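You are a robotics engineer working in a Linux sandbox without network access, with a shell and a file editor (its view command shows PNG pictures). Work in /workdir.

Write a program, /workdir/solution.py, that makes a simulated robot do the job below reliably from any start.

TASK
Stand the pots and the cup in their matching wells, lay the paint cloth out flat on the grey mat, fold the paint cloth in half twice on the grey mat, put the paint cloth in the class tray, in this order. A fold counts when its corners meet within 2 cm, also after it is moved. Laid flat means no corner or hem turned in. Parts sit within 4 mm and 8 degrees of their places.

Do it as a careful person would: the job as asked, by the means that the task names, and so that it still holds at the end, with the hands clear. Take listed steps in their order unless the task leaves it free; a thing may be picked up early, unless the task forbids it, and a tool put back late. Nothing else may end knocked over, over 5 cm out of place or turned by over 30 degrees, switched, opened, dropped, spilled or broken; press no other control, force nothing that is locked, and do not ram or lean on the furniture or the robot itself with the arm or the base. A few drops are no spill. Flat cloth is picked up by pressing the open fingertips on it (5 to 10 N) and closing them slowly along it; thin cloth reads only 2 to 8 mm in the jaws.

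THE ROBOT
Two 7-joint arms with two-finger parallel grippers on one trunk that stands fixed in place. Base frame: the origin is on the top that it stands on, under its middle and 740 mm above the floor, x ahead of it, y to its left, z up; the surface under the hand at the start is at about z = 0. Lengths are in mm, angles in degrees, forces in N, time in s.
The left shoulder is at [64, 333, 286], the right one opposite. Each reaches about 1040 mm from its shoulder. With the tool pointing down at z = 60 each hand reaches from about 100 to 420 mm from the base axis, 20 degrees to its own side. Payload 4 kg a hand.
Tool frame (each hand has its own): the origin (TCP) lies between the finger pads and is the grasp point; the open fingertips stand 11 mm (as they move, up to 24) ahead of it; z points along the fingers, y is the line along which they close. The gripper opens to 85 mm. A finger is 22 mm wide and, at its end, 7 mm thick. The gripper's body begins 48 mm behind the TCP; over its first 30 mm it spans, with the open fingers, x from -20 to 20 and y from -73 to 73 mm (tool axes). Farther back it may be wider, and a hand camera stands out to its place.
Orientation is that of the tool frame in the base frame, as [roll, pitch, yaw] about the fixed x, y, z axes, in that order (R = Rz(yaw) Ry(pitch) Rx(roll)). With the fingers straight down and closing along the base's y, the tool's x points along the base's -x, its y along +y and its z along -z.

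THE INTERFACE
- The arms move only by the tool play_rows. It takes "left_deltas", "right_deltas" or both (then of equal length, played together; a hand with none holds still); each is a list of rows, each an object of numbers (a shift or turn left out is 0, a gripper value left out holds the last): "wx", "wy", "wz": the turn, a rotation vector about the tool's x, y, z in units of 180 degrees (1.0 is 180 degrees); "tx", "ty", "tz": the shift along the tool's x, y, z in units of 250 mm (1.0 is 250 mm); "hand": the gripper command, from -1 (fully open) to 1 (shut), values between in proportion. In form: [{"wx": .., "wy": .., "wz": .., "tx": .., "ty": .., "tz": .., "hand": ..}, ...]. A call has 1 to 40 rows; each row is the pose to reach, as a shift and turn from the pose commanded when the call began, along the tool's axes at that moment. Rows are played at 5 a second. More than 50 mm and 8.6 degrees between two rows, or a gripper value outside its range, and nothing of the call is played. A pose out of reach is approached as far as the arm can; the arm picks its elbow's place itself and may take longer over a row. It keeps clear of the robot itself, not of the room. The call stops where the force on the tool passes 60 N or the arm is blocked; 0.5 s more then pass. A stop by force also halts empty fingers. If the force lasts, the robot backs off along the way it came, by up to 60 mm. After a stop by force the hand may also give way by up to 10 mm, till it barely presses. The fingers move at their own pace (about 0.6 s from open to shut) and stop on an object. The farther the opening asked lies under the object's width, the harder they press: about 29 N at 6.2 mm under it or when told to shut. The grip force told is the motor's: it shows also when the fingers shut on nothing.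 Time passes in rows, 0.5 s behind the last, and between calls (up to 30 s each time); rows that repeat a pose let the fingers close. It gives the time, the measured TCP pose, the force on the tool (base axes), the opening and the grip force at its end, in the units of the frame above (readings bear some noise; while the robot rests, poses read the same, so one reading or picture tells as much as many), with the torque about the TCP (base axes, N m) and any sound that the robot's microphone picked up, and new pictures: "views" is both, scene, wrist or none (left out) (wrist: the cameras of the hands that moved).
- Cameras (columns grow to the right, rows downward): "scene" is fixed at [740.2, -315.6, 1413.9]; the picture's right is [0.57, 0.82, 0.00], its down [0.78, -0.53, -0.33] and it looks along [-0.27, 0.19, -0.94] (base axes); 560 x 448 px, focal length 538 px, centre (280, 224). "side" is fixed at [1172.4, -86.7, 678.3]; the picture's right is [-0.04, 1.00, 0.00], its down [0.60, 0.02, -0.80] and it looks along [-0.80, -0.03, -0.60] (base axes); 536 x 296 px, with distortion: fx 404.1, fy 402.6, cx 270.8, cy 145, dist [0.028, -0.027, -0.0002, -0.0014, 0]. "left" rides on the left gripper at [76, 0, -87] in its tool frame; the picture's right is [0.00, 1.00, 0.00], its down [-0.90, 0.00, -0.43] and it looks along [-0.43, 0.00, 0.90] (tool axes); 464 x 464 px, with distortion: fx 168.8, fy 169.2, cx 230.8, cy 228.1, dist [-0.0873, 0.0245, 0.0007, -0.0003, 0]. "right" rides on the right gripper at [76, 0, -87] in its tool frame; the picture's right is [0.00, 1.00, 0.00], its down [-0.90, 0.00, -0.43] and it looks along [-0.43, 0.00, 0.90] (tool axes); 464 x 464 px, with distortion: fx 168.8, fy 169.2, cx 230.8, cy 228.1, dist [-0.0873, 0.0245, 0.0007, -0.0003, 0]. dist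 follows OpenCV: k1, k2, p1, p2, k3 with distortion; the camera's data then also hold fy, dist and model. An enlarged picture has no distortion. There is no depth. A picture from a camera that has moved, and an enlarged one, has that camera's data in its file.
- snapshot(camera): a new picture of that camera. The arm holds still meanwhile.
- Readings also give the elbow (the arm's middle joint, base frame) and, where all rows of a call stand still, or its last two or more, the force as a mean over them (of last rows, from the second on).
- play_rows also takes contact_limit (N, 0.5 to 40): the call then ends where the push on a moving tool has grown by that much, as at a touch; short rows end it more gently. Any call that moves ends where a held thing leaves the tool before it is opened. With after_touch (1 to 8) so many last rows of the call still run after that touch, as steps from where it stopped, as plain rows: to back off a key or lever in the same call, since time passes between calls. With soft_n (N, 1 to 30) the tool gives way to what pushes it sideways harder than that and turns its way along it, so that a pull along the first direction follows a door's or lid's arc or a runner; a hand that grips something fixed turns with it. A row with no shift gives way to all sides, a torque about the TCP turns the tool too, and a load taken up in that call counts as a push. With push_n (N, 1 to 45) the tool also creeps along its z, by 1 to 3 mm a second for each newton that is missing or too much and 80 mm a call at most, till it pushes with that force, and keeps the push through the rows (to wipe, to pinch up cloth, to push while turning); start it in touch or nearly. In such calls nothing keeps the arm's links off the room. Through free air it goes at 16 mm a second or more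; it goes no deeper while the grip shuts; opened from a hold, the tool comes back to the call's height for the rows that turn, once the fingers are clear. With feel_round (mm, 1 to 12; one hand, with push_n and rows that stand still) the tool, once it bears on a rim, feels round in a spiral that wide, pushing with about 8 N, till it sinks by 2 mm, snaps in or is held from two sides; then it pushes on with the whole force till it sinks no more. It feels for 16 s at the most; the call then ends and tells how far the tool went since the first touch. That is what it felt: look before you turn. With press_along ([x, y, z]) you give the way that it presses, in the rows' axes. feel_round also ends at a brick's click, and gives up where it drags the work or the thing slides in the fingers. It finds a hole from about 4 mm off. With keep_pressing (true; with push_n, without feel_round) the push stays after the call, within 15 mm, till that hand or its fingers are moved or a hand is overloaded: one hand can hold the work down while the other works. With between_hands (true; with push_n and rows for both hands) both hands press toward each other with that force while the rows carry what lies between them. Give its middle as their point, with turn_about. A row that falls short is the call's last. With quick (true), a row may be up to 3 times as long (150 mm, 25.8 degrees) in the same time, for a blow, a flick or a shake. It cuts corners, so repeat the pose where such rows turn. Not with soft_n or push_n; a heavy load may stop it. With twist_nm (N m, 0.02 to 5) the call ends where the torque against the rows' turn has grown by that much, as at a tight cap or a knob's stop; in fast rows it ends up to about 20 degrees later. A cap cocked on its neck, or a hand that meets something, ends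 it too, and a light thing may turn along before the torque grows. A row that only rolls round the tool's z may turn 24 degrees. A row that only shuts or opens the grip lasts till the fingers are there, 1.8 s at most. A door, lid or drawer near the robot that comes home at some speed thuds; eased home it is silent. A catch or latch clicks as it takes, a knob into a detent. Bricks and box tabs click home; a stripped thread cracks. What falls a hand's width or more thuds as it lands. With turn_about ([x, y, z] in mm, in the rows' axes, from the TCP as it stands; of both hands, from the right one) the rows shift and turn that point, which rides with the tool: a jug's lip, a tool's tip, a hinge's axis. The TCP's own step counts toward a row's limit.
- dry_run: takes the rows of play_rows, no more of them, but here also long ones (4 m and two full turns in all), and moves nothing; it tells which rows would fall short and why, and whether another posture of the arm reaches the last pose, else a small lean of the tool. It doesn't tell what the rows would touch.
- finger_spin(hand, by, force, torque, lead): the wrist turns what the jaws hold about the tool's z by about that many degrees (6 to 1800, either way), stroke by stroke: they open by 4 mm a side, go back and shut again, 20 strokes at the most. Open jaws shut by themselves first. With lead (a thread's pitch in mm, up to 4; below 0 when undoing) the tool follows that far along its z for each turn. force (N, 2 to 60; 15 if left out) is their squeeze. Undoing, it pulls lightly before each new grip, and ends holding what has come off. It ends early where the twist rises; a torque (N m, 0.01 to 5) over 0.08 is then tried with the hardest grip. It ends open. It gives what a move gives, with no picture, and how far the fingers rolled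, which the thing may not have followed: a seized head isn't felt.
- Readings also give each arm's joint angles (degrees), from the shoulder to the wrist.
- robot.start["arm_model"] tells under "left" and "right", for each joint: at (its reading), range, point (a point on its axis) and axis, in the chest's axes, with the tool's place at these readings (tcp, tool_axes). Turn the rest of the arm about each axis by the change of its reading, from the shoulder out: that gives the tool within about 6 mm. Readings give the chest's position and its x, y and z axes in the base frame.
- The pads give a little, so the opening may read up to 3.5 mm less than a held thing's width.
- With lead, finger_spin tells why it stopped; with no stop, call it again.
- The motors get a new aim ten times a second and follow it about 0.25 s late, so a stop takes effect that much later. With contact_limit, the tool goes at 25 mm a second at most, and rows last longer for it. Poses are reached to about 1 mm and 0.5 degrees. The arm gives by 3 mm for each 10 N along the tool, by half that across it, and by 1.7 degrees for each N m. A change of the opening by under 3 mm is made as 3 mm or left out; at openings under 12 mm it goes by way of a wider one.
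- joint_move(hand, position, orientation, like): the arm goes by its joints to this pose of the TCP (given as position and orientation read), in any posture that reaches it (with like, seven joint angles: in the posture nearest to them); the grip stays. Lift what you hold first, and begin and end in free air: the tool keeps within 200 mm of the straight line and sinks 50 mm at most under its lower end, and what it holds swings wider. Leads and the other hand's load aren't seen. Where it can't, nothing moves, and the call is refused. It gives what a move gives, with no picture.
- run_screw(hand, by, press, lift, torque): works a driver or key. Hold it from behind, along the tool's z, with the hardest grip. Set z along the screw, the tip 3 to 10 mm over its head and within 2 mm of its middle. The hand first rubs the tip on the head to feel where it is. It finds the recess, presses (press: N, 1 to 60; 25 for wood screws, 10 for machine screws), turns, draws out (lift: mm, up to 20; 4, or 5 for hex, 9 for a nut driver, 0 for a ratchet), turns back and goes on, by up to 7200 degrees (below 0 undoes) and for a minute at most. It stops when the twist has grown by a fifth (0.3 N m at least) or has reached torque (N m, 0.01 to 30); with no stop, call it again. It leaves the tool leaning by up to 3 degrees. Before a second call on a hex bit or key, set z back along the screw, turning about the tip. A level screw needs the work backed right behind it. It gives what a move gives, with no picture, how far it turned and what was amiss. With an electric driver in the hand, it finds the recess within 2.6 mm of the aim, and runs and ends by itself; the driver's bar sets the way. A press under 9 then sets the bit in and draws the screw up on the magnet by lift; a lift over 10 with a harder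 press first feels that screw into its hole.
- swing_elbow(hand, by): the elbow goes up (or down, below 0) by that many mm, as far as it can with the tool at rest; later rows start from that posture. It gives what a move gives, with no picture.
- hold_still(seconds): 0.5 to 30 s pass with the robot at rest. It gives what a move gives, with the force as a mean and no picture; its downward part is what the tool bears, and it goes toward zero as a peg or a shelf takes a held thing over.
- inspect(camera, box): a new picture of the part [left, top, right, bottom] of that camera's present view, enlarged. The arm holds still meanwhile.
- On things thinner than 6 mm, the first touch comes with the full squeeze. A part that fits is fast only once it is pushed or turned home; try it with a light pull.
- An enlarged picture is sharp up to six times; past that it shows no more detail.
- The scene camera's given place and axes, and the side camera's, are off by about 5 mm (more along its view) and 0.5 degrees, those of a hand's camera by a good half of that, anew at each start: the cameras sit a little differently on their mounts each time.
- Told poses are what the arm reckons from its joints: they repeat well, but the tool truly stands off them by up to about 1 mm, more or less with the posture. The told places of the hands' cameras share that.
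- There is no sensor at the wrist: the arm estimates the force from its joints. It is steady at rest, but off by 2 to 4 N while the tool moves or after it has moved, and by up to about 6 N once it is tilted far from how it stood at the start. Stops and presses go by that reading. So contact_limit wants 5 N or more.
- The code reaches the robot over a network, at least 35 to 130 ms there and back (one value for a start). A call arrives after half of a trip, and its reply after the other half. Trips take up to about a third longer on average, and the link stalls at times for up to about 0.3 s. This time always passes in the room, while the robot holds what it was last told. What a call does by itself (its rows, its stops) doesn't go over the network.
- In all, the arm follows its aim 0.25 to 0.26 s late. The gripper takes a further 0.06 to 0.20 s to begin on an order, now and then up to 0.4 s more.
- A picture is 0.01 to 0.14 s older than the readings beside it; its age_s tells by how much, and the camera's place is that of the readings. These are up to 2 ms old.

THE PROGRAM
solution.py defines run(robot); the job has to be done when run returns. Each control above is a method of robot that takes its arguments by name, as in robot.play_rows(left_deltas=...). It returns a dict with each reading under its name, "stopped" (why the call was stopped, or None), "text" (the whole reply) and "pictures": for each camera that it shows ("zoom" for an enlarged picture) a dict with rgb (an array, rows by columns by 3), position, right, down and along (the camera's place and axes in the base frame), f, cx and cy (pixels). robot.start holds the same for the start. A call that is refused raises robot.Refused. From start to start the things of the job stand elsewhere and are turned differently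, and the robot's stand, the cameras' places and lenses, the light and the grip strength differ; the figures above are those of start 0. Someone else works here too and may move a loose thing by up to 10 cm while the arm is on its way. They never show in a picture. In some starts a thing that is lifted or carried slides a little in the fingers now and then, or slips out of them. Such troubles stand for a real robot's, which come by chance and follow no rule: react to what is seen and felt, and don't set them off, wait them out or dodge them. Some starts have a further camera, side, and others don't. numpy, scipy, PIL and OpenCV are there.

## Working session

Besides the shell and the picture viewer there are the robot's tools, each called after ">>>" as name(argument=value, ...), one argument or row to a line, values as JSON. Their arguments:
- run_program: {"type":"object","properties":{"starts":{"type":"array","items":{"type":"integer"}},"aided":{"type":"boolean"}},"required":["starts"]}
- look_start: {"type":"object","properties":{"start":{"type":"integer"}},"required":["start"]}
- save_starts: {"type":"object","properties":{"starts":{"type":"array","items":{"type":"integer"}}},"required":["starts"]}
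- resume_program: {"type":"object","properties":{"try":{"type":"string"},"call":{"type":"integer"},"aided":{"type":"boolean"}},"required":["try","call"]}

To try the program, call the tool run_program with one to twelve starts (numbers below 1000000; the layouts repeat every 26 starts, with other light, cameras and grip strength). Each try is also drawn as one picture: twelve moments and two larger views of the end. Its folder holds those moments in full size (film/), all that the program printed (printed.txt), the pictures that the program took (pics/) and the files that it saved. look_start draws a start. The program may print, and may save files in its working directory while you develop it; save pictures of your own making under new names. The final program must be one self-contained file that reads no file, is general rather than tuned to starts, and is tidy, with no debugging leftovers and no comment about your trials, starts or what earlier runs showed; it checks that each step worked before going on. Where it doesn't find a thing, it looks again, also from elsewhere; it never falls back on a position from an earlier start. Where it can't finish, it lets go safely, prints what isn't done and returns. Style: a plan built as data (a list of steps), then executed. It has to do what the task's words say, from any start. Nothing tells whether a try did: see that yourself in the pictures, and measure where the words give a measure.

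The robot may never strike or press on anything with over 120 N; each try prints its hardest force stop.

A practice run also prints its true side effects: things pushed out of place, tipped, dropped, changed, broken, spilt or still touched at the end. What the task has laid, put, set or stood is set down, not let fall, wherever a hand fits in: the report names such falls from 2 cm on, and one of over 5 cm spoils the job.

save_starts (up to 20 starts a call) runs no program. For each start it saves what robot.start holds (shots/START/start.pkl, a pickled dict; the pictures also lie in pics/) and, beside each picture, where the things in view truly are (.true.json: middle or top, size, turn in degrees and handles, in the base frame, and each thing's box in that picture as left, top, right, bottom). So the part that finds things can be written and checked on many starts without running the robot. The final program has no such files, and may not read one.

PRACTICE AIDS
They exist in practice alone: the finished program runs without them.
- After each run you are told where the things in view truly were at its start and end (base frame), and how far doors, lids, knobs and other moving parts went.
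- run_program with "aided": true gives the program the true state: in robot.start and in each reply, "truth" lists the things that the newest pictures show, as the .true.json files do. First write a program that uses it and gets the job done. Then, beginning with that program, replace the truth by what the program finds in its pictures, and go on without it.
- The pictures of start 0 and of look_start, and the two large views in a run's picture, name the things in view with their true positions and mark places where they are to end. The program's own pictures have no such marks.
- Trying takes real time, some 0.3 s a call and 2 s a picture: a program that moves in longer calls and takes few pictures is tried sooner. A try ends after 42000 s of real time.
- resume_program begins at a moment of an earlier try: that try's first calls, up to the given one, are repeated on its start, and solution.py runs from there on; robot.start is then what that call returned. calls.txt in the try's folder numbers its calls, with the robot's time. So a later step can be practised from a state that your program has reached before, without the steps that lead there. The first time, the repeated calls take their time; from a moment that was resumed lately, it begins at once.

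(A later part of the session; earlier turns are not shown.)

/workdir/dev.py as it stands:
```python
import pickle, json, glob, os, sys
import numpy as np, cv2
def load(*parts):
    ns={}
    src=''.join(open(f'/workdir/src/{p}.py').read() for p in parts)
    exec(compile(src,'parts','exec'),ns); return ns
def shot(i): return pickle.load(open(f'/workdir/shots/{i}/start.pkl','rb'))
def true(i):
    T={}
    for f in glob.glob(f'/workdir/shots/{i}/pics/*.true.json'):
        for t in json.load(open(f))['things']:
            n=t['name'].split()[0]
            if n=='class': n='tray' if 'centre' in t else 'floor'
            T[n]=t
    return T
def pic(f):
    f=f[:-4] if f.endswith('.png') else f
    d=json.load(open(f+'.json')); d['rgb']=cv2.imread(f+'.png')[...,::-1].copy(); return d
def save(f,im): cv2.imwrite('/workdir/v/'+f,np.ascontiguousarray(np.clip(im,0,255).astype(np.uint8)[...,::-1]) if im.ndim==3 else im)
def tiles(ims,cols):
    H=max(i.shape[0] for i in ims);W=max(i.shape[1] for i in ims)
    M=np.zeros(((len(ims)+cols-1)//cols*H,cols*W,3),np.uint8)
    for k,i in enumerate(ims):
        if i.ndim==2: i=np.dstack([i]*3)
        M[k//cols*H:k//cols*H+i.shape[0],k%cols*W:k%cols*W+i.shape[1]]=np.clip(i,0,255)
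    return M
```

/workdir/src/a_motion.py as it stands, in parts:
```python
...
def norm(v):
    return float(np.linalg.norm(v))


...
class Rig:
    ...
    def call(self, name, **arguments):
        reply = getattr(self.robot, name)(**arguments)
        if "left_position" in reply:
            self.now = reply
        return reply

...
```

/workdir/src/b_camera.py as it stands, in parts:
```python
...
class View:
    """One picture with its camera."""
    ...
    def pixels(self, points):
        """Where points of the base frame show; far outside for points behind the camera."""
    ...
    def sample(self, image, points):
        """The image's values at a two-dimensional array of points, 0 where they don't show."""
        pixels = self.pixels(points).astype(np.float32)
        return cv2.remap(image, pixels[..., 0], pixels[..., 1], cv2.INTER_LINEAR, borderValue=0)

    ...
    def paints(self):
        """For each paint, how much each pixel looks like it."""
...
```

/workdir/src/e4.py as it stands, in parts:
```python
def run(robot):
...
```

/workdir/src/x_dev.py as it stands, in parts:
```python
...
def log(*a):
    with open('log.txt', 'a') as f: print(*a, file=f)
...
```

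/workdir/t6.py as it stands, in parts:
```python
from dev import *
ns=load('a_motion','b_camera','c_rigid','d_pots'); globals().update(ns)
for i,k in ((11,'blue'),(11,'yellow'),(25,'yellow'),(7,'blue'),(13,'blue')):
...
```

```bash
cd /workdir; for s in 11 19; do echo == $s; awk '/stood yellow/{f=1} f' runs/007_start$s/log.txt | grep -v "^     \. " | cut -c1-170 | head -24; done; echo; grep -h "survey white" runs/007_start*/log.txt | awk '!s[$NF$(NF-1)$(NF-2)]++' | head -14; tail -qn2 runs/007_start{11,10}/log.txt | cut -c1-150
```

```text
== 11
  stood yellow pot [0.1 0.4] [352.0, -199.0, 28.0]
  try grasp 270.0 [ 0. 24.] 270.06763969163677 18.0
   dry: every row is in reach
  sight white pot [ 112. -136.] 0.9
  fit [ 114.4 -137.6] shift 4.68 [115.0, -137.0, 22.0]
  sight white pot [ 109.4 -114.6] 0.55
  fit [ 110.2 -110.5] shift 27.42 [115.0, -137.0, 22.0]
  try grasp 270.0 [ 0. 16.] 270.06763969163677 10.1
   dry: every row is in reach
  sight white pot [ 112.2 -136.5] 0.9
  fit [ 114.1 -137.9] shift 27.68 [115.0, -137.0, 22.0]
  try grasp 270.0 [ 0. 24.] 270.06763969163677 12.7
   dry: every row is in reach
  sight white pot [ 112.1 -135.9] 0.9
  fit [ 114.3 -137.8] shift 0.22 [115.0, -137.0, 22.0]
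  sight white pot [ 109.3 -114.8] 0.54
  fit [ 103.3 -112.6] shift 27.5 [115.0, -137.0, 22.0]
  try grasp 260.0 [ 3. 16.] 270.06763969163677 11.2
   dry: every row is in reach
  sight white pot [ 111.3 -136.6] 0.87
  fit [ 114.4 -138. ] shift 27.72 [115.0, -137.0, 22.0]
  try grasp 260.0 [ 4. 24.] 270.06763969163677 13.0
   dry: every row is in reach
  sight white pot [ 112.4 -136. ] 0.88
== 19
  stood yellow pot [-0.9 -1.8] [353.0, -252.0, 28.0]
  try grasp 270.0 [0. 4.] 269.6845867248045 4.1
   dry: every row is in reach
  sight white pot [ 277. -137.] 0.95
  fit [ 279.2 -137.7] shift 2.22 [280.0, -138.0, 22.0]
  sight white pot [ 274.2 -120.7] 0.21
survey white pot [ 281. -136.] 0.96 [280.0, -138.0, 22.0]
  try grasp 90.0 [0. 4.] 89.68458672480449 5.0
   dry: every row is in reach
  sight white pot [ 279. -138.] 0.98
  fit [ 279.8 -139.1] shift 3.32 [280.0, -138.0, 22.0]
  sight white pot [ 274.8 -114.1] 0.01
survey white pot [ 278. -136.] 0.98 [280.0, -138.0, 22.0]
     .elbow t=129.2 R423 r:[133.7,-47.4,312.9] F[1,0,0] g84.7 q[34,0,-40,106,0,75,-84] 
       ! right hand out of reach, approached as far as the arm can: row 1
  try grasp 90.0 [0. 4.] 89.68458672480449 6.5
   dry: every row is in reach
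  sight white pot [ 278. -138.] 0.98
  fit [ 279.4 -139.1] shift 3.4 [280.0, -138.0, 22.0]
  sight white pot [ 268.4 -154.1] 0.0
survey white pot [ 278. -136.] 0.91 [280.0, -138.0, 22.0]
  try grasp 250.0 [1. 4.] 269.6845867248045 6.0
   dry: every row is in reach
  sight white pot [ 278. -138.] 0.94

survey white pot [ 239. -358.] 0.84 [107.0, -225.0, 22.0]
survey white pot [308. -73.] 0.95 [305.0, -75.0, 22.0]
survey white pot [ 110. -136.] 0.87 [115.0, -137.0, 22.0]
survey white pot [ 308. -160.] 0.97 [305.0, -159.0, 22.0]
survey white pot [ 191. -307.] 0.92 [195.0, -310.0, 22.0]
survey white pot [ 281. -139.] 0.96 [280.0, -138.0, 22.0]
survey white pot [ 275. -277.] 0.97 [277.0, -277.0, 22.0]
survey white pot [ 377. -256.] 0.98 [380.0, -257.0, 22.0]
survey white pot [  17. -193.] 0.83 [22.0, -188.0, 22.0]
survey white pot [  14. -196.] 0.81 [21.0, -197.0, 22.0]
survey white pot [ 374. -136.] 0.98 [376.0, -131.0, 22.0]
survey white pot [ 185. -187.] 0.95 [185.0, -190.0, 22.0]
survey white pot [ 113. -139.] 0.89 [115.0, -137.0, 22.0]
     . t=179.9 R544 r:[376.3,-163.8,118.2] F[1,-2,0] g85.2 q[48,24,27,120,-17,40,-100] right
     . t=399.8 R1467 r:[378.6,-159.2,118.7] F[-1,1,-1] g46.1 q[72,35,64,120,-40,51,-75] right
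       ! stops so far: 1, the hardest at 79 N
```

```bash
cd /workdir && grep -h "^       !" runs/007_start*/log.txt | sed 's/[0-9.-]\+/N/g' | sort | uniq -c | sort -rn | head -30 | cut -c1-260; grep -h "dry" runs/007_start*/log.txt | sed 's/[0-9.-]\+/N/g' | sort | uniq -c | sort -rn | head -20 | cut -c1-220
```

```text
    115        ! stops so far: N, the hardest at N N
     74        ! stopped in row N (right hand): the force on the tool changed by as much as was asked; the commanded pose now lies on the row's line, as far along as the tool got
     16        ! the right tool went since the first touch: [N, N, N]
     12        ! stopped in row N (right hand): it sank and bears again, or is held from two sides; the commanded pose is now the measured one
     10        ! right hand out of reach, approached as far as the arm can: row N
      4        ! stopped in row N (right hand): the held thing left the tool; the commanded pose is now the measured one
      1        ! stopped in row N (right hand): the force on the tool passed its limit at N N (the readings are from after the stop); the commanded pose is now the measured one
    158    dry: every row is in reach
      7    dry: right hand would fall short: row N, N, N, N, N, N, N (row N: the arm would meet the other arm; short by N mm and N degrees; another posture of t
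      6    dry: right hand would fall short: row N, N (row N: joint N, N at its end (N is at the shoulder); short by N mm and N degrees; another posture of the
      4    dry: right hand would fall short: row N (row N: joint N at its end (N is at the shoulder); short by N mm and N degrees; another posture of the arm r
      2    dry: right hand would fall short: row N, N, N, N, N, N, N, N (row N: the arm would meet the robot's body; short by N mm and N degrees; another pos
      2    dry: right hand would fall short: row N, N, N, N, N, N, N (row N: the arm would meet the other arm; short by N mm and N degrees; another posture
      2    dry: right hand would fall short: row N, N (row N: joint N, N at its end (N is at the shoulder); short by N mm and N degrees; another posture of th
      1    dry: right hand would fall short: row N, N, N, N, N, N, N, N, N, N, N (row N: joint N at its end (N is at the shoulder); short by N mm and N 
      1    dry: right hand would fall short: row N, N, N, N, N, N, N, N (row N: the arm would meet the other arm; short by N mm and N degrees; another posture o
      1    dry: right hand would fall short: row N, N, N, N, N, N, N, N (row N: the arm would meet the other arm; short by N mm and N degrees; another postur
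      1    dry: right hand would fall short: row N, N, N, N, N, N, N, N (row N: the arm would meet the other arm; short by N mm and N degrees; another postu
      1    dry: right hand would fall short: row N, N, N, N, N, N, N (row N: the arm would meet the other arm; short by N mm and N degrees; another posture 
      1    dry: right hand would fall short: row N, N (row N: the arm would meet the robot's body; short by N mm and N degrees; another posture of the arm reach
      1    dry: right hand would fall short: row N, N (row N: the arm would meet the robot's body; short by N mm and N degrees; another posture of the arm re
      1    dry: right hand would fall short: row N, N (row N: joint N, N at its end (N is at the shoulder); short by N mm and N degrees; another posture of the ar
      1    dry: right hand would fall short: row N, N (row N: joint N, N at its end (N is at the shoulder); short by N mm and N degrees; another posture of the 
      1    dry: right hand would fall short: row N, N (row N: joint N at its end (N is at the shoulder); short by N mm and N degrees; another posture of the ar
      1    dry: right hand would fall short: row N (row N: joint N at its end (N is at the shoulder); short by N mm and N degrees; another posture of the arm 
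```

```bash
cd /workdir && echo == 1; grep -v "stops so far" runs/007_start1/log.txt | cut -c1-150 | awk '/^tray/{f=1} f' | head -62; echo == 10;  grep -v "stops so far" runs/007_start10/log.txt | cut -c1-150 | awk '/^tray/{f=1} f' | head -64
```

```text
== 1
tray [ 494.66 -313.12] -0.01 ['black', 'blue', 'red', 'yellow', 'white'] [ 3.01 -0.47 -4.05  0.21 -0.1  -0.05] 0.4620330965695132
     .elbow t=21.4 R70 r:[411.3,-361.2,113.1] F[1,1,-2] g85.3 q[-27,26,-29,119,19,39,66] 
       ! right hand out of reach, approached as far as the arm can: row 1
  try grasp 270.0 [-0. -0.] 269.9902113578292 0.3
   dry: every row is in reach
     . t=24.5 R80 r:[550.4,-129.7,109.7] F[2,3,-2] g61.1 q[6,44,-28,84,23,57,50] right
  sight cup [ 563. -130.] 0.99
  fit [ 563.6 -134.4] shift 13.35 [565.0, -134.0, 30.0]
  try grasp 270.0 [-0. -0.] 269.9902113578292 0.0
   dry: every row is in reach
     . t=26.2 R86 r:[564.0,-134.5,109.6] F[0,2,-1] g61.1 q[6,46,-28,82,23,58,51] right
  sight cup [ 563.6 -130.4] 0.99
  fit [ 563.6 -134.6] shift 0.2 [565.0, -134.0, 30.0]
     . t=27.1 R88 r:[563.5,-134.2,90.3] F[1,3,-1] g61.1 q[6,47,-27,83,24,56,51] 
     . t=29.2 R94 r:[563.6,-135.1,59.1] F[2,2,-1] g61.1 q[6,50,-26,84,25,52,50] right
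  sight cup [ 564.6 -135.6] 0.93
  fit [ 563.9 -134.4] shift 0.36 [565.0, -134.0, 30.0]
     . t=30.6 R100 r:[563.6,-135.2,58.9] F[2,2,0] g43.7 q[6,50,-26,84,25,52,50] right
     . t=33.7 R115 r:[407.7,-401.9,89.5] F[0,0,-3] g40.0 q[-34,30,-30,121,25,35,77] right
       ! stopped in row 12 (right hand): the held thing left the tool; the commanded pose is now the measured one
  over well [ 404.6 -407.2   65.1] [473.0, -338.0, 36.0]
  carry stopped stopped in row 12 (right hand): the held thing left the tool; the commanded pose is now the measured one
     . t=35.1 R119 r:[407.8,-401.8,89.3] F[1,0,-3] g54.9 q[-34,30,-30,121,25,35,77] 
     . t=36.1 R122 r:[407.6,-401.8,115.0] F[-1,2,0] g54.9 q[-36,27,-32,119,22,40,79] right
     . t=41.8 R139 r:[399.1,-254.3,313.5] F[1,3,-1] g84.8 q[0,6,-14,99,2,75,-104] l:[429.6,399.4,329.6] F[1,1,-1] g85.3 q[-6,9,6,92,-1,78,62] right le
     . t=44.0 R147 r:[221.2,-71.7,314.1] F[0,3,0] g84.8 q[22,2,-36,104,1,75,-108] l:[430.1,400.5,330.3] F[1,0,-1] g85.3 q[-6,9,6,92,-1,79,62] right le
survey yellow pot [ 239. -202.] 0.95 [238.0, -199.0, 22.0]
survey blue pot [ 410. -157.] 0.97 [411.0, -154.0, 22.0]
survey cup [ 473. -340.] 1.0 [473.0, -338.0, 36.0]
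survey red pot [ 80. -97.] 0.83 [68.0, -90.0, 22.0]
survey white pot [ -88. -391.] 0.65 [107.0, -225.0, 22.0]
survey black pot [ 323. -136.] 0.89 [322.0, -134.0, 22.0]
     .elbow t=45.4 R151 r:[221.7,-71.8,314.2] F[0,4,-1] g84.8 q[22,2,-36,104,1,75,-108] 
       ! right hand out of reach, approached as far as the arm can: row 1
  try grasp 90.0 [0. 0.] 89.9902113578292 1.2
   dry: every row is in reach
     . t=49.4 R164 r:[474.0,-339.0,108.4] F[1,4,-1] g60.8 q[-11,30,-14,109,10,42,-98] right
  sight cup [ 473. -334.] 0.99
  fit [ 472.5 -335.5] shift 4.53 [473.0, -338.0, 36.0]
     . t=50.3 R167 r:[472.4,-335.4,90.6] F[0,2,0] g60.8 q[-10,32,-13,110,11,39,-99] 
     . t=52.4 R173 r:[472.5,-335.8,58.2] F[2,4,0] g60.8 q[-9,36,-11,112,12,34,-100] right
  sight cup [ 471.5 -332.5] 0.85
  fit [ 469.9 -333.7] shift 3.16 [473.0, -338.0, 36.0]
  try grasp 90.0 [0. 0.] 89.9902113578292 0.0
   dry: every row is in reach
     . t=54.3 R179 r:[469.5,-333.2,110.8] F[2,3,-1] g60.8 q[-9,29,-12,110,10,42,-99] right
  sight cup [ 471.9 -335.7] 1.0
  fit [ 472.5 -336.1] shift 3.54 [473.0, -338.0, 36.0]
     . t=55.2 R182 r:[473.1,-335.4,89.5] F[2,2,-1] g60.8 q[-10,32,-13,110,11,39,-100] 
     . t=57.2 R190 r:[472.9,-336.4,58.7] F[2,1,-2] g60.8 q[-9,36,-12,111,12,34,-100] right
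  sight cup [ 473.5 -327.1] 0.85
  fit [ 471.7 -331.4] shift 4.77 [473.0, -338.0, 36.0]
  try grasp 90.0 [0. 0.] 89.9902113578292 0.0
   dry: every row is in reach
     . t=59.3 R197 r:[471.0,-331.0,110.9] F[0,1,0] g60.8 q[-9,29,-13,110,10,42,-99] right
  sight cup [ 471.7 -335.4] 1.0
  fit [ 472.7 -335.9] shift 4.61 [473.0, -338.0, 36.0]
     . t=60.2 R199 r:[472.5,-336.3,89.5] F[2,4,-1] g60.8 q[-10,32,-12,110,10,39,-99] 
     . t=62.2 R206 r:[472.8,-335.8,59.4] F[-1,3,-2] g60.8 q[-9,36,-12,112,12,34,-100] right
  sight cup [ 471.7 -330.9] 0.85
  fit [ 469.8 -333.9] shift 3.52 [473.0, -338.0, 36.0]
  try grasp 90.0 [0. 0.] 89.9902113578292 0.0
== 10
tray [ 445.65 -260.72] -0.25 ['black', 'blue', 'red', 'yellow', 'white'] [ 2.24  3.1  -1.09  0.    0.13  0.15] 0.2526362478072599
  try grasp 270.0 [-0. -0.] 269.7481277580683 0.3
   dry: every row is in reach
     . t=21.4 R74 r:[501.4,-70.2,109.0] F[1,1,-2] g61.2 q[14,43,-28,88,23,55,41] right
  sight cup [496. -64.] 0.98
  fit [495.5 -67.9] shift 4.97 [496.0, -70.0, 30.0]
     . t=22.2 R76 r:[495.3,-67.3,90.3] F[1,1,-1] g61.2 q[14,44,-27,90,24,52,40] 
     . t=24.2 R81 r:[495.4,-68.5,58.6] F[0,1,-2] g61.2 q[15,46,-26,92,25,48,39] right
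  sight cup [494.5 -68.9] 0.91
  fit [495.5 -67.7] shift 0.2 [496.0, -70.0, 30.0]
     . t=25.6 R87 r:[495.4,-68.4,58.9] F[0,2,-2] g44.4 q[15,46,-26,92,25,48,39] right
     . t=28.6 R101 r:[353.2,-354.5,88.8] F[1,1,-2] g40.0 q[-29,24,-30,131,25,30,68] right
       ! stopped in row 13 (right hand): the held thing left the tool; the commanded pose is now the measured one
  over well [ 355.2 -354.5   64.6] [364.0, -322.0, 50.0]
  carry stopped stopped in row 13 (right hand): the held thing left the tool; the commanded pose is now the measured one
     . t=29.8 R104 r:[353.4,-354.4,88.9] F[1,1,-2] g55.3 q[-29,24,-30,131,25,30,68] 
     . t=30.7 R107 r:[352.9,-354.7,115.3] F[0,2,-1] g55.3 q[-32,21,-34,129,20,35,72] right
     . t=36.3 R123 r:[400.3,-253.9,313.2] F[-2,0,-1] g85.2 q[-4,7,-18,98,2,75,-105] l:[430.1,400.2,329.3] F[0,2,0] g85.2 q[1,9,15,92,-2,79,64] right l
     . t=38.4 R131 r:[221.1,-71.3,313.1] F[1,0,-2] g85.2 q[19,1,-40,104,1,74,-108] l:[429.4,399.8,330.6] F[0,2,-2] g85.2 q[1,9,15,92,-2,79,64] right l
survey yellow pot [  89. -223.] 0.91 [88.0, -228.0, 22.0]
survey cup [ 395. -322.] 0.1 [364.0, -322.0, 50.0]
survey red pot [ 368. -106.] 0.96 [368.0, -106.0, 22.0]
survey white pot [305. -73.] 0.95 [305.0, -75.0, 22.0]
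survey blue pot [161. -70.] 0.93 [160.0, -71.0, 22.0]
survey black pot [ 71. -88.] 0.91 [67.0, -90.0, 22.0]
     . t=41.3 R140 r:[520.7,-75.1,312.1] F[0,0,-2] g85.2 q[16,33,-26,63,14,87,-129] l:[430.3,399.7,330.5] F[-1,1,0] g85.2 q[1,9,15,92,-2,79,64] right 
     . t=44.0 R148 r:[368.6,-364.5,311.4] F[-1,1,-2] g85.2 q[-17,1,-10,105,0,74,-113] l:[430.4,399.7,330.1] F[-1,1,0] g85.2 q[1,9,15,92,-2,79,64] righ
     . t=47.7 R158 r:[134.8,-47.1,313.4] F[-2,0,-4] g85.2 q[19,0,-55,106,0,75,-84] l:[430.0,400.8,329.3] F[1,2,1] g85.2 q[1,9,15,92,-2,79,64] right le
survey yellow pot [  86. -229.] 1.0 [88.0, -228.0, 22.0]
survey cup [ 395. -310.] 0.2 [364.0, -322.0, 50.0]
survey red pot [ 371. -106.] 0.9 [368.0, -106.0, 22.0]
survey white pot [305. -73.] 0.96 [305.0, -75.0, 22.0]
survey blue pot [164. -70.] 0.95 [160.0, -71.0, 22.0]
survey black pot [ 74. -88.] 0.85 [67.0, -90.0, 22.0]
     . t=52.1 R170 r:[520.4,-336.3,312.6] F[-2,0,-3] g85.2 q[-11,22,-15,79,6,80,-64] l:[430.0,399.6,330.2] F[0,1,1] g85.2 q[1,9,15,92,-2,79,64] right 
     . t=55.4 R179 r:[362.6,116.8,313.9] F[-1,0,-1] g85.2 q[44,34,-23,60,13,88,-125] l:[429.8,399.9,330.1] F[-1,1,1] g85.2 q[1,9,15,92,-2,79,64] right
     . t=58.7 R189 r:[189.2,-227.2,312.9] F[-1,2,-2] g85.2 q[25,-20,-7,120,-3,79,-12] l:[429.8,399.7,329.9] F[-1,0,0] g85.2 q[1,9,14,93,-2,78,64] righ
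survey yellow pot [  83. -235.] 0.93 [88.0, -228.0, 22.0]
survey cup [ 395. -331.] 0.32 [364.0, -322.0, 50.0]
survey red pot [ 368. -106.] 0.93 [368.0, -106.0, 22.0]
survey white pot [305. -73.] 0.92 [305.0, -75.0, 22.0]
survey blue pot [161. -70.] 1.09 [160.0, -71.0, 22.0]
survey black pot [ 71. -88.] 0.93 [67.0, -90.0, 22.0]
  try grasp 270.0 [-0. -0.] 269.7481277580683 2.1
   dry: every row is in reach
     . t=62.8 R202 r:[395.2,-331.9,110.1] F[-1,1,-1] g61.2 q[-4,22,-5,123,4,35,86] right
  sight cup [ 317. -327.] 0.01
     . t=68.3 R219 r:[399.7,-254.5,314.3] F[0,0,-3] g85.2 q[23,6,12,99,-2,75,-100] l:[429.9,400.0,329.8] F[-1,1,0] g85.2 q[1,9,15,92,-2,79,64] right l
     . t=70.7 R227 r:[221.4,-71.1,312.0] F[-1,1,-1] g84.8 q[46,1,-12,105,0,75,-108] l:[430.5,400.6,329.9] F[-1,1,0] g85.2 q[1,9,15,92,-2,78,63] right 
survey yellow pot [  89. -226.] 0.91 [88.0, -228.0, 22.0]
survey cup [362. 419.] 0.03 [364.0, -322.0, 50.0]
survey red pot [ 368. -106.] 0.96 [368.0, -106.0, 22.0]
survey white pot [305. -73.] 0.96 [305.0, -75.0, 22.0]
survey blue pot [161. -70.] 0.94 [160.0, -71.0, 22.0]
survey black pot [ 71. -88.] 0.92 [67.0, -90.0, 22.0]
     . t=73.7 R236 r:[520.3,-74.9,312.9] F[0,1,-2] g84.8 q[32,30,6,65,-3,85,-116] l:[429.8,399.7,330.0] F[0,1,1] g85.2 q[1,9,15,92,-2,79,64] right lef
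     . t=76.2 R243 r:[367.5,-364.3,314.4] F[-1,1,-4] g85.2 q[14,0,20,105,0,75,-113] l:[429.9,399.5,329.9] F[1,1,1] g85.2 q[1,9,15,92,-2,79,64] right l
     . t=80.2 R255 r:[134.7,-46.8,313.5] F[0,1,-2] g84.8 q[51,0,-23,106,0,75,-84] l:[430.6,400.3,330.0] F[-1,1,1] g85.2 q[1,9,14,92,-2,79,63] right le
survey yellow pot [  89. -223.] 1.04 [88.0, -228.0, 22.0]
survey cup [ 395. -301.] 0.18 [364.0, -322.0, 50.0]
survey red pot [ 368. -106.] 0.9 [368.0, -106.0, 22.0]
survey white pot [305. -73.] 0.96 [305.0, -75.0, 22.0]
survey blue pot [161. -70.] 0.96 [160.0, -71.0, 22.0]
survey black pot [ 74. -88.] 0.85 [67.0, -90.0, 22.0]
```

View /workdir/runs/007_start1/film.png

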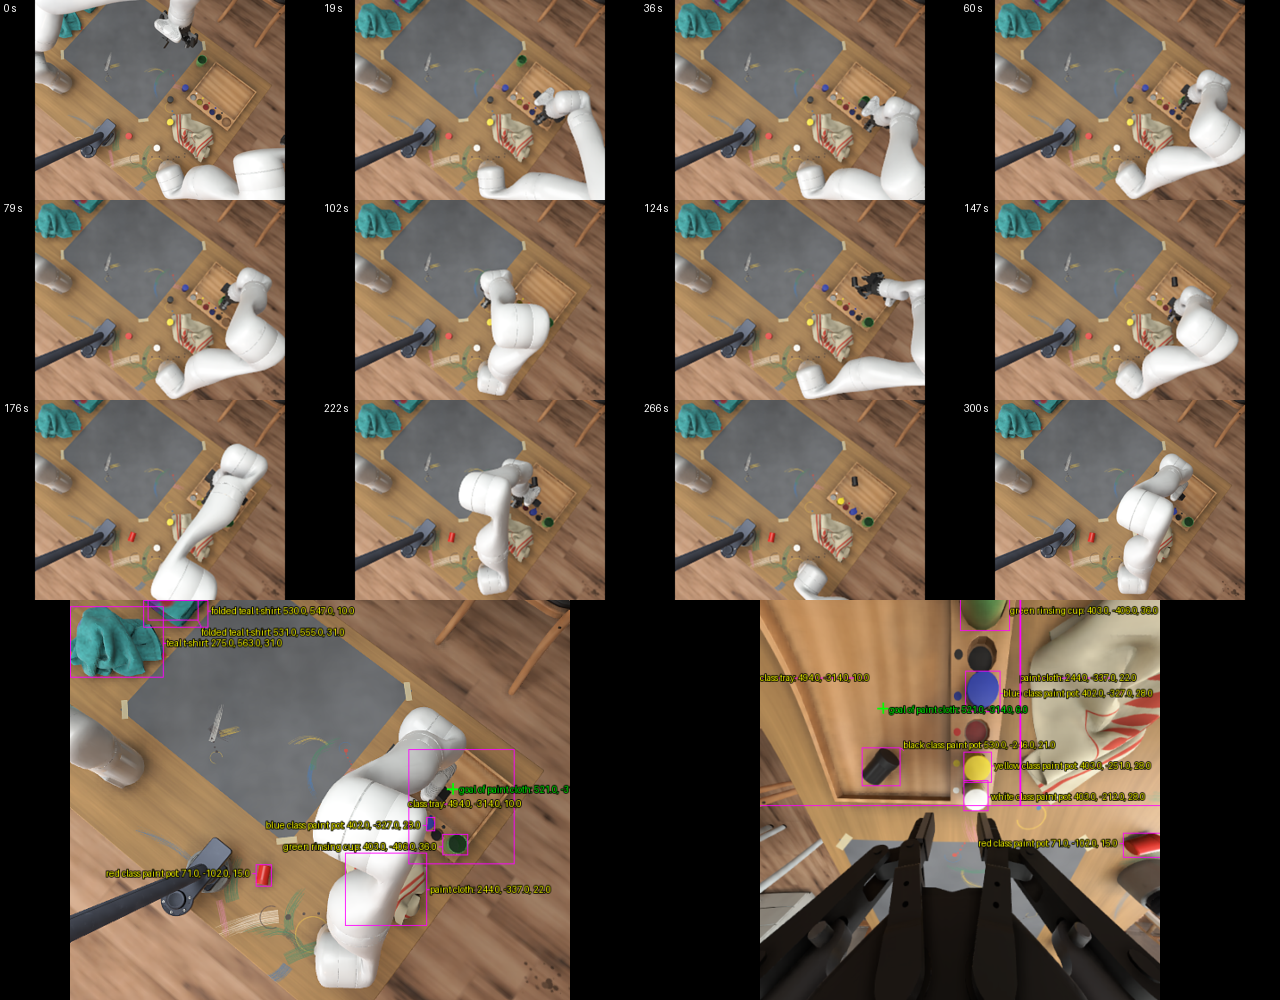

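```bash
cd /workdir && cat > lg.py <<'EOF'
import re,sys,glob
for d in sorted(glob.glob(f'runs/{sys.argv[1]}_start*'),key=lambda d:int(d.split('start')[1])):
    L=open(d+'/log.txt').read().split('\n'); o=d[9:]+':'; last=None
    for l in L:
        m=re.match(r'     \..*? t=([\d.]+) R\d+ r:\[(.*?)\] F\[(.*?)\] g([\d.]+)',l)
        if m: last=[float(v) for v in m[2].split(',')]; g=m[4]; t=m[1]
        if l.startswith('  over well'):
            m=re.match(r'  over well \[(.*?)\] \[(.*?)\]',l)
            if m:
                goal=[float(v) for v in m[1].split()]; tr=[float(v) for v in m[2].split(',')]
                o+=f'\n   t{t} g{g} z{last[2]:.0f} true-tcp {[round(a-b) for a,b in zip(tr,last)]}'
        elif l.startswith('  insert height'): o+=' h'+l.split()[-1]
        elif l.startswith('  dots'): o+=l[6:]
        elif 'first touch' in l: o+=' FEEL'+l.split(':')[-1]
        elif l.startswith('  stood'): o+=l[7:l.index(']')+1] if ']' in l else l
        elif l.startswith(('  carry stopped','  insert failed')): o+=' !!'+l[2:15]
    print(o)
EOF
python3 lg.py 007
```

```text
start1:
   t33.7 g40.0 z90 true-tcp [65, 64, -54] !!carry stopped
   t85.1 g43.2 z89 true-tcp [-1, -2, -24] [0.37] h8.1 h8.0 h8.0 FEEL [-4.7, 2.9, -14.2] cup [-4.9 -2.2]
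   t109.8 g23.7 z120 true-tcp [110, 86, -91] !!carry stopped
   t146.3 g29.1 z73 true-tcp [-1, 2, -21] [4.24 3.79] h13.9 h13.9 h13.9 FEEL [-2.1, -3.5, -13.9] blue pot [-2.7 -0.3]
   t171.0 g22.9 z105 true-tcp [-116, -10, -89] !!carry stopped
   t222.3 g29.1 z73 true-tcp [0, 2, -22] [4.51 4.79 3.44] h13.9 h13.8 h13.8 FEEL [1.7, -2.1, -13.9] yellow pot [ 0.4 -0.8]
   t288.2 g29.6 z107 true-tcp [0, 1, -25] [0.22 0.23] h0.3 white pot [-0.8  0. ]
start4:
   t31.7 g43.2 z88 true-tcp [0, 1, -28] [0.2  0.31 0.4  0.39] h0.5 cup [-0.3 -0.6]
   t49.8 g29.2 z128 true-tcp [0, 1, -23] [0.16 0.11 0.13] h-0.1 black pot [0.6 2.2]
   t65.8 g29.2 z103 true-tcp [0, 0, -21] [0.21 0.29 0.38 0.31] h-0.1 blue pot [ 0.9 -3.1]
   t81.0 g29.5 z104 true-tcp [0, -2, -22] [1.05 0.93 1.01] h0.3 red pot [ 0.8 -3.1]
   t99.4 g28.8 z104 true-tcp [0, -1, -24] [1.51 0.95] h15.7 h15.6 h14.6 FEEL [4.7, 1.1, -0.3] !!insert failed
   t135.7 g29.2 z105 true-tcp [-1, 1, -23] [4.92 5.   7.  ] h14.6 h14.6 h14.5 FEEL [7.0, 4.2, -1.8] !!insert failed
   t173.4 g29.2 z105 true-tcp [0, 1, -23] [ 4.02  7.67 10.56] h14.0 h14.0 h14.0 FEEL [3.9, -0.1, -14.1] yellow pot [ 4.6 -1.4]
start7:
   t28.9 g44.4 z89 true-tcp [0, 0, -30] [0.35 0.43 0.62 0.63] h0.4 cup [ 0.3 -0.9]
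   t45.2 g29.1 z135 true-tcp [0, 0, -25] [0.11 0.15 0.47 0.57] h2.4 black pot [0.6 0.2]
   t66.5 g29.1 z105 true-tcp [0, -2, -23] [0.42 0.25 0.25 0.15] h13.7 h13.7 h13.6 FEEL [-0.8, 2.1, -14.1] blue pot [-0.4  0. ]
   t92.4 g29.7 z104 true-tcp [0, 0, -21] [0.2  0.14 0.24] h0.4 red pot [ 0.5 -2.4]
   t109.9 g29.7 z103 true-tcp [0, 0, -21] [0.67 0.38 0.54] h0.3 yellow pot [-0.4 -0.8]
start10:
   t28.6 g40.0 z89 true-tcp [11, 32, -39] !!carry stopped
   t120.1 g29.6 z108 true-tcp [0, -4, -22] [0.52 0.13 0.1  0.12 0.6 ] h51.7 h51.5 h51.6 FEEL [4.7, -2.1, 0.1] !!insert failed
   t163.2 g29.6 z96 true-tcp [0, -1, -21] [] h13.4 h13.2 h13.2 FEEL [0.0, -1.5, -13.4] black pot [1.6 0.6]
   t188.8 g29.6 z104 true-tcp [1, 3, -32] [0.91 0.53] h22.5 h20.5 h20.5 FEEL [-4.5, -1.0, -13.8] !!insert failed
   t220.7 g29.2 z104 true-tcp [0, -1, -24] [5.17 3.67] h16.2 h16.2 h16.2 FEEL [3.5, -3.0, -13.0] !!insert failed
   t252.1 g29.6 z103 true-tcp [0, 0, -22] [7.33 7.33] h13.8 h13.8 h13.7 FEEL [-3.1, -4.8, -0.6] !!insert failed
   t291.1 g29.6 z103 true-tcp [0, -1, -22] [4.4  3.82] h14.1 h14.0 h13.9 FEEL [-4.2, -2.4, -14.2] blue pot [-2.8 -2.2]
   t315.8 g29.6 z104 true-tcp [0, 0, -21] [5.55 5.32 3.74] h13.9 h13.9 h13.9 FEEL [-4.7, 1.6, -13.9] red pot [-2.2  0.8]
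start11:
   t31.2 g44.4 z88 true-tcp [0, 0, -29] [0.07 0.14 0.18 0.18] h0.7 cup [ 0.1 -0.4]
   t48.1 g29.6 z120 true-tcp [0, 1, -22] [0.08 0.03 0.05 0.11 0.17] h0.2 black pot [ 0.  -1.8]
   t66.5 g29.2 z103 true-tcp [0, -1, -22] [1.73 0.31] h0.0 blue pot [ 0.  -1.9]
   t82.0 g29.2 z103 true-tcp [0, 2, -21] [2.11 1.77 0.77] h13.4 h1.6 red pot [-0.8  1. ]
   t102.2 g29.2 z103 true-tcp [0, 1, -22] [1.3  2.16 2.28 0.69] h0.0 yellow pot [0.1 0.4]
start13:
   t29.4 g44.0 z89 true-tcp [-1, 2, -29] [0.21 0.21 0.21 0.8 ] h0.0 cup [0.6 0. ]
   t49.0 g29.7 z120 true-tcp [0, 1, -22] [0.67] h-0.1 black pot [1. 1.]
   t70.2 g29.7 z103 true-tcp [0, 0, -22] [2.96 0.86 1.16 1.35 1.43] h14.1 h14.0 h13.9 FEEL [-1.2, 0.9, -13.7] blue pot [ 0.5 -1.1]
   t90.6 g29.2 z103 true-tcp [0, 1, -21] [0.65 0.75 0.84] h-0.2 red pot [ 1.1 -1.3]
   t105.4 g29.7 z136 true-tcp [0, 1, -24] [0.2  0.04 0.32 0.27] h0.1 yellow pot [1.4 0.4]
start15:
   t30.5 g44.0 z89 true-tcp [-1, -2, -29] [0.14 0.12 0.18 0.37] h0.2 cup [-0.4  0.2]
   t46.5 g29.6 z118 true-tcp [0, -3, -21] [0.32 0.4  0.44 0.45 0.49] h0.2 black pot [ 0.3 -1.7]
   t63.6 g29.6 z125 true-tcp [0, -3, -22] [0.43 0.38 0.52 0.6  0.83] h0.1 blue pot [-0.1 -5.3]
   t80.6 g29.6 z103 true-tcp [0, -3, -22] [0.64 0.74 0.77 1.15] h0.2 red pot [ 0.9 -5.3]
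   t98.5 g29.6 z103 true-tcp [0, -3, -21] [0.17 0.54] h0.0 yellow pot [0.  0.1]
   t144.4 g29.2 z135 true-tcp [0, -3, -24] [0.24 0.3  0.64] h0.0 white pot [-0.3  0.4]
start19:
   t30.1 g43.7 z89 true-tcp [1, 0, -29] [0.53 0.57 0.7  0.79] h0.2 cup [-0.7  0.4]
   t48.5 g29.6 z122 true-tcp [0, 0, -23] [0.11 0.11 0.27 4.37] h-0.2 black pot [-0.9  0.2]
   t63.5 g29.6 z111 true-tcp [0, 0, -23] [0.69 0.64 0.83 1.34] h0.2 blue pot [-0.2  0.9]
   t78.4 g29.6 z104 true-tcp [0, 0, -22] [0.3  0.75 0.74 0.92] h0.0 red pot [-0.5 -0.7]
   t94.5 g29.3 z106 true-tcp [0, 1, -24] [1.22 0.94 1.44] h0.1 yellow pot [-0.9 -1.8]
start22:
   t29.5 g44.4 z91 true-tcp [0, 0, -29] [0.12 0.08 0.14 0.17] h9.9 h9.8 h9.3 FEEL [0.6, -2.4, -9.0] cup [ 2.3 -0.7]
   t55.0 g29.6 z120 true-tcp [0, 0, -21] [1.59 1.69 1.57 1.53 1.36] h-0.2 black pot [ 2.  -2.2]
   t74.3 g29.6 z106 true-tcp [0, 0, -24] [1.37 2.25 2.8  3.24] h0.2 blue pot [ 1.3 -7.8]
   t88.7 g29.6 z102 true-tcp [0, 0, -21] [0.96 0.94 0.74] h-0.1 red pot [ 1.1 -2.4]
   t142.1 g29.6 z75 true-tcp [0, -1, -23] [] h0.1 white pot [ 1.2 -1.9]
start23:
   t30.9 g44.0 z90 true-tcp [0, 2, -29] [0.67 0.62 0.61 0.62] h0.3 cup [ 0.6 -0.3]
   t46.5 g29.7 z125 true-tcp [0, 1, -24] [0.17 0.15 0.1 ] h-0.2 black pot [0.  0.2]
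   t65.1 g29.7 z106 true-tcp [0, 2, -24] [0.4  0.39 0.19 0.35 2.87] h0.2 blue pot [ 1.  -6.7]
   t79.7 g29.3 z103 true-tcp [0, 2, -21] [0.08 0.31 0.42] h0.1 red pot [ 0.4 -2.4]
   t103.9 g29.3 z134 true-tcp [0, 0, -24] [0.46 0.82 0.75 1.14] h-0.2 yellow pot [-0.1 -1. ]
start24:
   t32.8 g44.4 z89 true-tcp [0, 0, -30] [0.03 0.04 0.18 0.2 ] h-0.1 cup [-0.8  0. ]
   t48.6 g29.7 z119 true-tcp [1, 1, -21] [0.25 0.43 0.35 0.46 0.59] h0.3 black pot [ 0.1 -1.8]
   t65.0 g29.7 z130 true-tcp [1, 2, -23] [0.59 0.61 0.92 1.61] h-0.1 blue pot [-0.6  0.3]
   t80.6 g29.7 z103 true-tcp [1, 2, -22] [0.78 0.73 0.87] h0.7 red pot [-0.6 -1.7]
   t94.9 g29.7 z103 true-tcp [0, 0, -21] [4.02 0.48 0.91] h0.2 yellow pot [-0.4 -1.1]
   t111.6 g29.7 z106 true-tcp [0, 1, -25] [0.68 0.81] h-0.2 white pot [-1.3  0.3]
start25:
   t29.4 g44.5 z90 true-tcp [0, -1, -29] [0.39 0.31 0.31 0.4 ] h-0.1 cup [ 0.5 -0.5]
   t44.4 g29.6 z119 true-tcp [0, 0, -22] [0.34 0.24 0.25 0.22 2.65] h-0.1 black pot [ 1.3 -1.8]
   t61.9 g29.6 z105 true-tcp [0, 0, -23] [0.4  0.69 0.73 0.61] h-0.3 blue pot [1.7 1.2]
   t77.0 g29.6 z102 true-tcp [0, -1, -21] [0.77 0.78 0.77] h0.0 red pot [ 1.6 -2.2]
   t93.6 g29.6 z76 true-tcp [0, -2, -24] [1.3  0.97] h0.0 white pot [ 0.9 -0.8]
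```

```bash
cd /workdir && cat > t4.py <<'EOF'
from dev import *
globals().update(load('a_motion','b_camera','c_rigid'))
ims=[]
def add(run,c,paint,n=2,zmax=230,dmax=130,skip=0):
    got=0
    for f in sorted(glob.glob(f'runs/{run}/pics/*_right.png'))[skip:]:
        P=pic(f); p=np.array(P['position'])
        if p[2]>zmax or norm(p[:2]-c[:2])>dmax: continue
        v=View(P,46); x,y=v.pixels(c)
        if v.sample(v.clear,np.array([[c]]))[0,0]<1: continue
        a=cv2.getRectSubPix(v.rgb,(110,110),(float(x),float(y))); b=np.dstack([cv2.getRectSubPix(v.paints[paint].astype(np.float32),(110,110),(float(x),float(y)))*255]*3)
        im=cv2.resize(np.hstack([a,b[:,15:95]]),None,fx=2,fy=2).astype(np.uint8); cv2.putText(im,f'{run[9:]} {f[-13:-10]}',(2,12),0,0.45,(0,255,255)); ims.append(im); got+=1
        if got==n: break
add('007_start19',np.array([280,-138,22.]),'white',2,skip=27)
add('007_start11',np.array([115,-137,22.]),'white',2,skip=27)
add('007_start24',np.array([22,-188,22.]),'white',2,dmax=200,skip=27)
add('007_start24',np.array([295,-111,22.]),'black',2,skip=9)
add('007_start24',np.array([367,-135,22.]),'yellow',2,skip=22,dmax=100)
add('007_start15',np.array([244,-156,22.]),'blue',2,skip=14,dmax=100)
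add('007_start1',np.array([530,-246,21.]),'black',4,skip=30,dmax=150)
add('007_start1',np.array([71,-102,15.]),'red',4,zmax=420,skip=60,dmax=200)
save('a.png',tiles(ims,4)); print(len(ims))
EOF
python3 t4.py
```

```text
18
```

View /workdir/v/a.png

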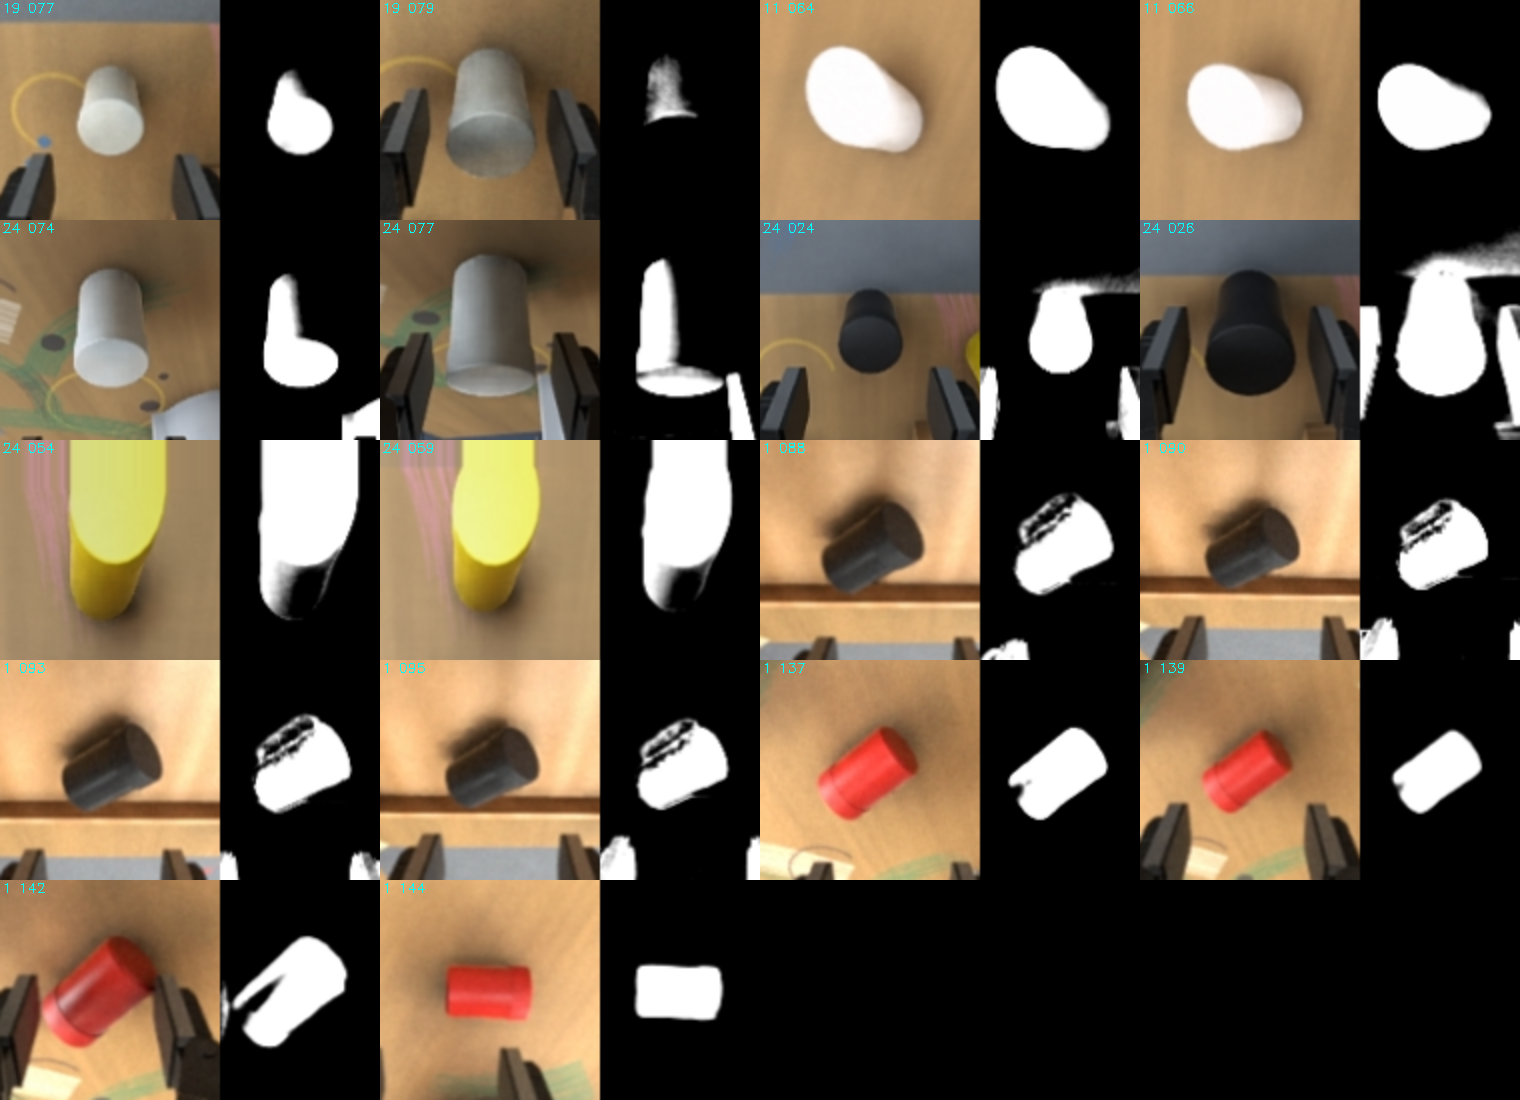

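```bash
cd /workdir && f(){ awk "/$2/{f=1} f" runs/007_start$1/log.txt | cut -c1-175 | head -$3; }; echo == 25; f 25 "stood red" 12; echo == 7; f 7 "stood yellow" 10; grep -B3 "stood yellow" runs/007_start7/log.txt | cut -c1-150; echo == 22; f 22 "stood red" 22; echo == 10;  f 10 "stood red" 10
```

```text
== 25
  stood red pot [ 1.6 -2.2] [354.0, -339.0, 28.0]
  try grasp 120.0 [ 4. -7.] 90.05747000349857 58.4
   dry: right hand would fall short: row 7, 15 (row 7: the arm would meet the robot's body; short by 25.0 mm and 0.0 degrees; another posture of the arm reach
  try grasp 240.0 [20. 35.] 270.05747000349857 25.0
   dry: every row is in reach
     . t=86.2 R313 r:[13.9,-195.8,95.3] F[0,2,1] g46.0 q[58,38,-29,131,0,51,-28] right
  sight white pot [  22. -194.] 0.74
  fit [  22.2 -196.3] shift 8.21 [21.0, -197.0, 22.0]
     . t=87.0 R315 r:[22.7,-196.6,73.5] F[0,1,2] g46.0 q[58,42,-27,132,2,48,-27] 
     . t=88.8 R320 r:[22.7,-195.9,46.7] F[1,0,2] g46.0 q[60,46,-25,132,4,43,-28] right
  sight white pot [  19.2 -197.3] 0.79
  fit [  21.9 -196.5] shift 0.36 [21.0, -197.0, 22.0]
== 7
  stood yellow pot [-0.4 -0.8] [403.0, -301.0, 28.0]
  try grasp 250.0 [ 8. 23.] 270.08241422837887 15.8
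   dry: every row is in reach
     . t=117.4 R411 r:[185.1,-187.2,95.0] F[0,0,0] g45.9 q[59,26,2,130,6,47,9] right
  sight white pot [ 183. -191.] 0.86
  fit [ 185.3 -190.7] shift 3.71 [185.0, -190.0, 22.0]
     . t=118.2 R413 r:[185.3,-189.6,73.4] F[0,2,-1] g45.9 q[60,29,4,132,5,43,10] 
     . t=120.1 R419 r:[185.3,-191.6,44.7] F[1,1,0] g45.9 q[59,34,4,133,6,36,9] right
  sight white pot [ 244.3 -205.7] 0.53
     . t=125.7 R433 r:[400.5,-251.9,313.0] F[0,1,-1] g85.2 q[46,6,37,100,-4,75,-97] l:[430.6,400.0,329.7] F[-1,-2,1] g85.2 q[-12,10,-2,92,0,79,61] right left
     . t=113.4 R401 r:[402.1,-300.7,47.7] F[0,1,-2] g39.9 q[10,32,2,125,8,24,75] 
     . t=114.6 R404 r:[402.2,-300.9,115.5] F[-1,1,-1] g39.9 q[8,22,0,121,7,38,76] right
  sight yellow pot [ 401.76230713 -296.06677052] 0.97
  stood yellow pot [-0.4 -0.8] [403.0, -301.0, 28.0]
== 22
  stood red pot [ 1.1 -2.4] [354.0, -439.0, 28.0]
  try grasp 210.0 [42. 24.] 270.0159926887935 33.2
   dry: every row is in reach
     . t=97.5 R330 r:[139.6,-289.6,94.3] F[0,0,-1] g46.1 q[34,39,6,131,-2,58,5] right
  sight yellow pot [ 142. -285.] 0.88
  fit [ 140.  -287.4] shift 1.6 [139.0, -286.0, 22.0]
     . t=98.3 R332 r:[140.2,-287.3,73.7] F[-1,0,-2] g46.1 q[34,43,6,131,-3,54,5] 
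     . t=100.2 R336 r:[139.7,-287.8,47.4] F[-1,1,-2] g46.1 q[33,47,6,131,-3,49,6] right
  sight yellow pot [ 153.  -280.4] 0.82
  fit [ 146.2 -286.6] shift 6.25 [139.0, -286.0, 22.0]
  try grasp 210.0 [42. 24.] 270.0159926887935 27.5
   dry: every row is in reach
     . t=101.7 R340 r:[146.8,-286.0,94.2] F[-1,0,-3] g46.1 q[34,40,6,130,-2,59,4] right
  sight yellow pot [ 144.2 -284.6] 0.9
  fit [ 139.5 -287.6] shift 6.77 [139.0, -286.0, 22.0]
     . t=102.5 R342 r:[138.7,-287.4,73.4] F[0,0,-1] g46.1 q[33,43,5,131,-2,54,5] 
     . t=104.4 R346 r:[140.4,-287.6,47.8] F[0,1,-2] g46.1 q[33,47,6,131,-4,50,6] right
  sight yellow pot [ 154.5 -278.6] 0.82
  fit [ 147.7 -280.5] shift 10.85 [139.0, -286.0, 22.0]
  try grasp 220.0 [37. 31.] 270.0159926887935 27.1
   dry: every row is in reach
     . t=106.0 R350 r:[146.8,-280.7,93.6] F[-1,1,-3] g46.1 q[40,40,5,130,1,59,4] right
== 10
  stood red pot [-2.2  0.8] [350.0, -237.0, 28.0]
  try grasp 260.0 [ 7. 39.] 269.7481277580683 28.5
   dry: right hand would fall short: row 10, 11 (row 10: the arm would meet the robot's body; short by 25.0 mm and 90.0 degrees; another posture of the arm re
  try grasp 240.0 [20. 35.] 269.7481277580683 29.4
   dry: right hand would fall short: row 8, 9 (row 8: joint 4, 7 at its end (1 is at the shoulder); short by 55.0 mm and 138.0 degrees; another posture of the
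  try grasp 250.0 [16. 45.] 269.7481277580683 29.8
   dry: right hand would fall short: row 9, 10 (row 9: joint 4, 7 at its end (1 is at the shoulder); short by 57.0 mm and 146.0 degrees; another posture of th
  try grasp 230.0 [31. 37.] 269.7481277580683 30.4
   dry: right hand would fall short: row 7 (row 7: joint 4 at its end (1 is at the shoulder); short by 171.0 mm and 205.0 degrees; another posture of the arm 
  try grasp 210.0 [42. 24.] 269.7481277580683 32.1
```

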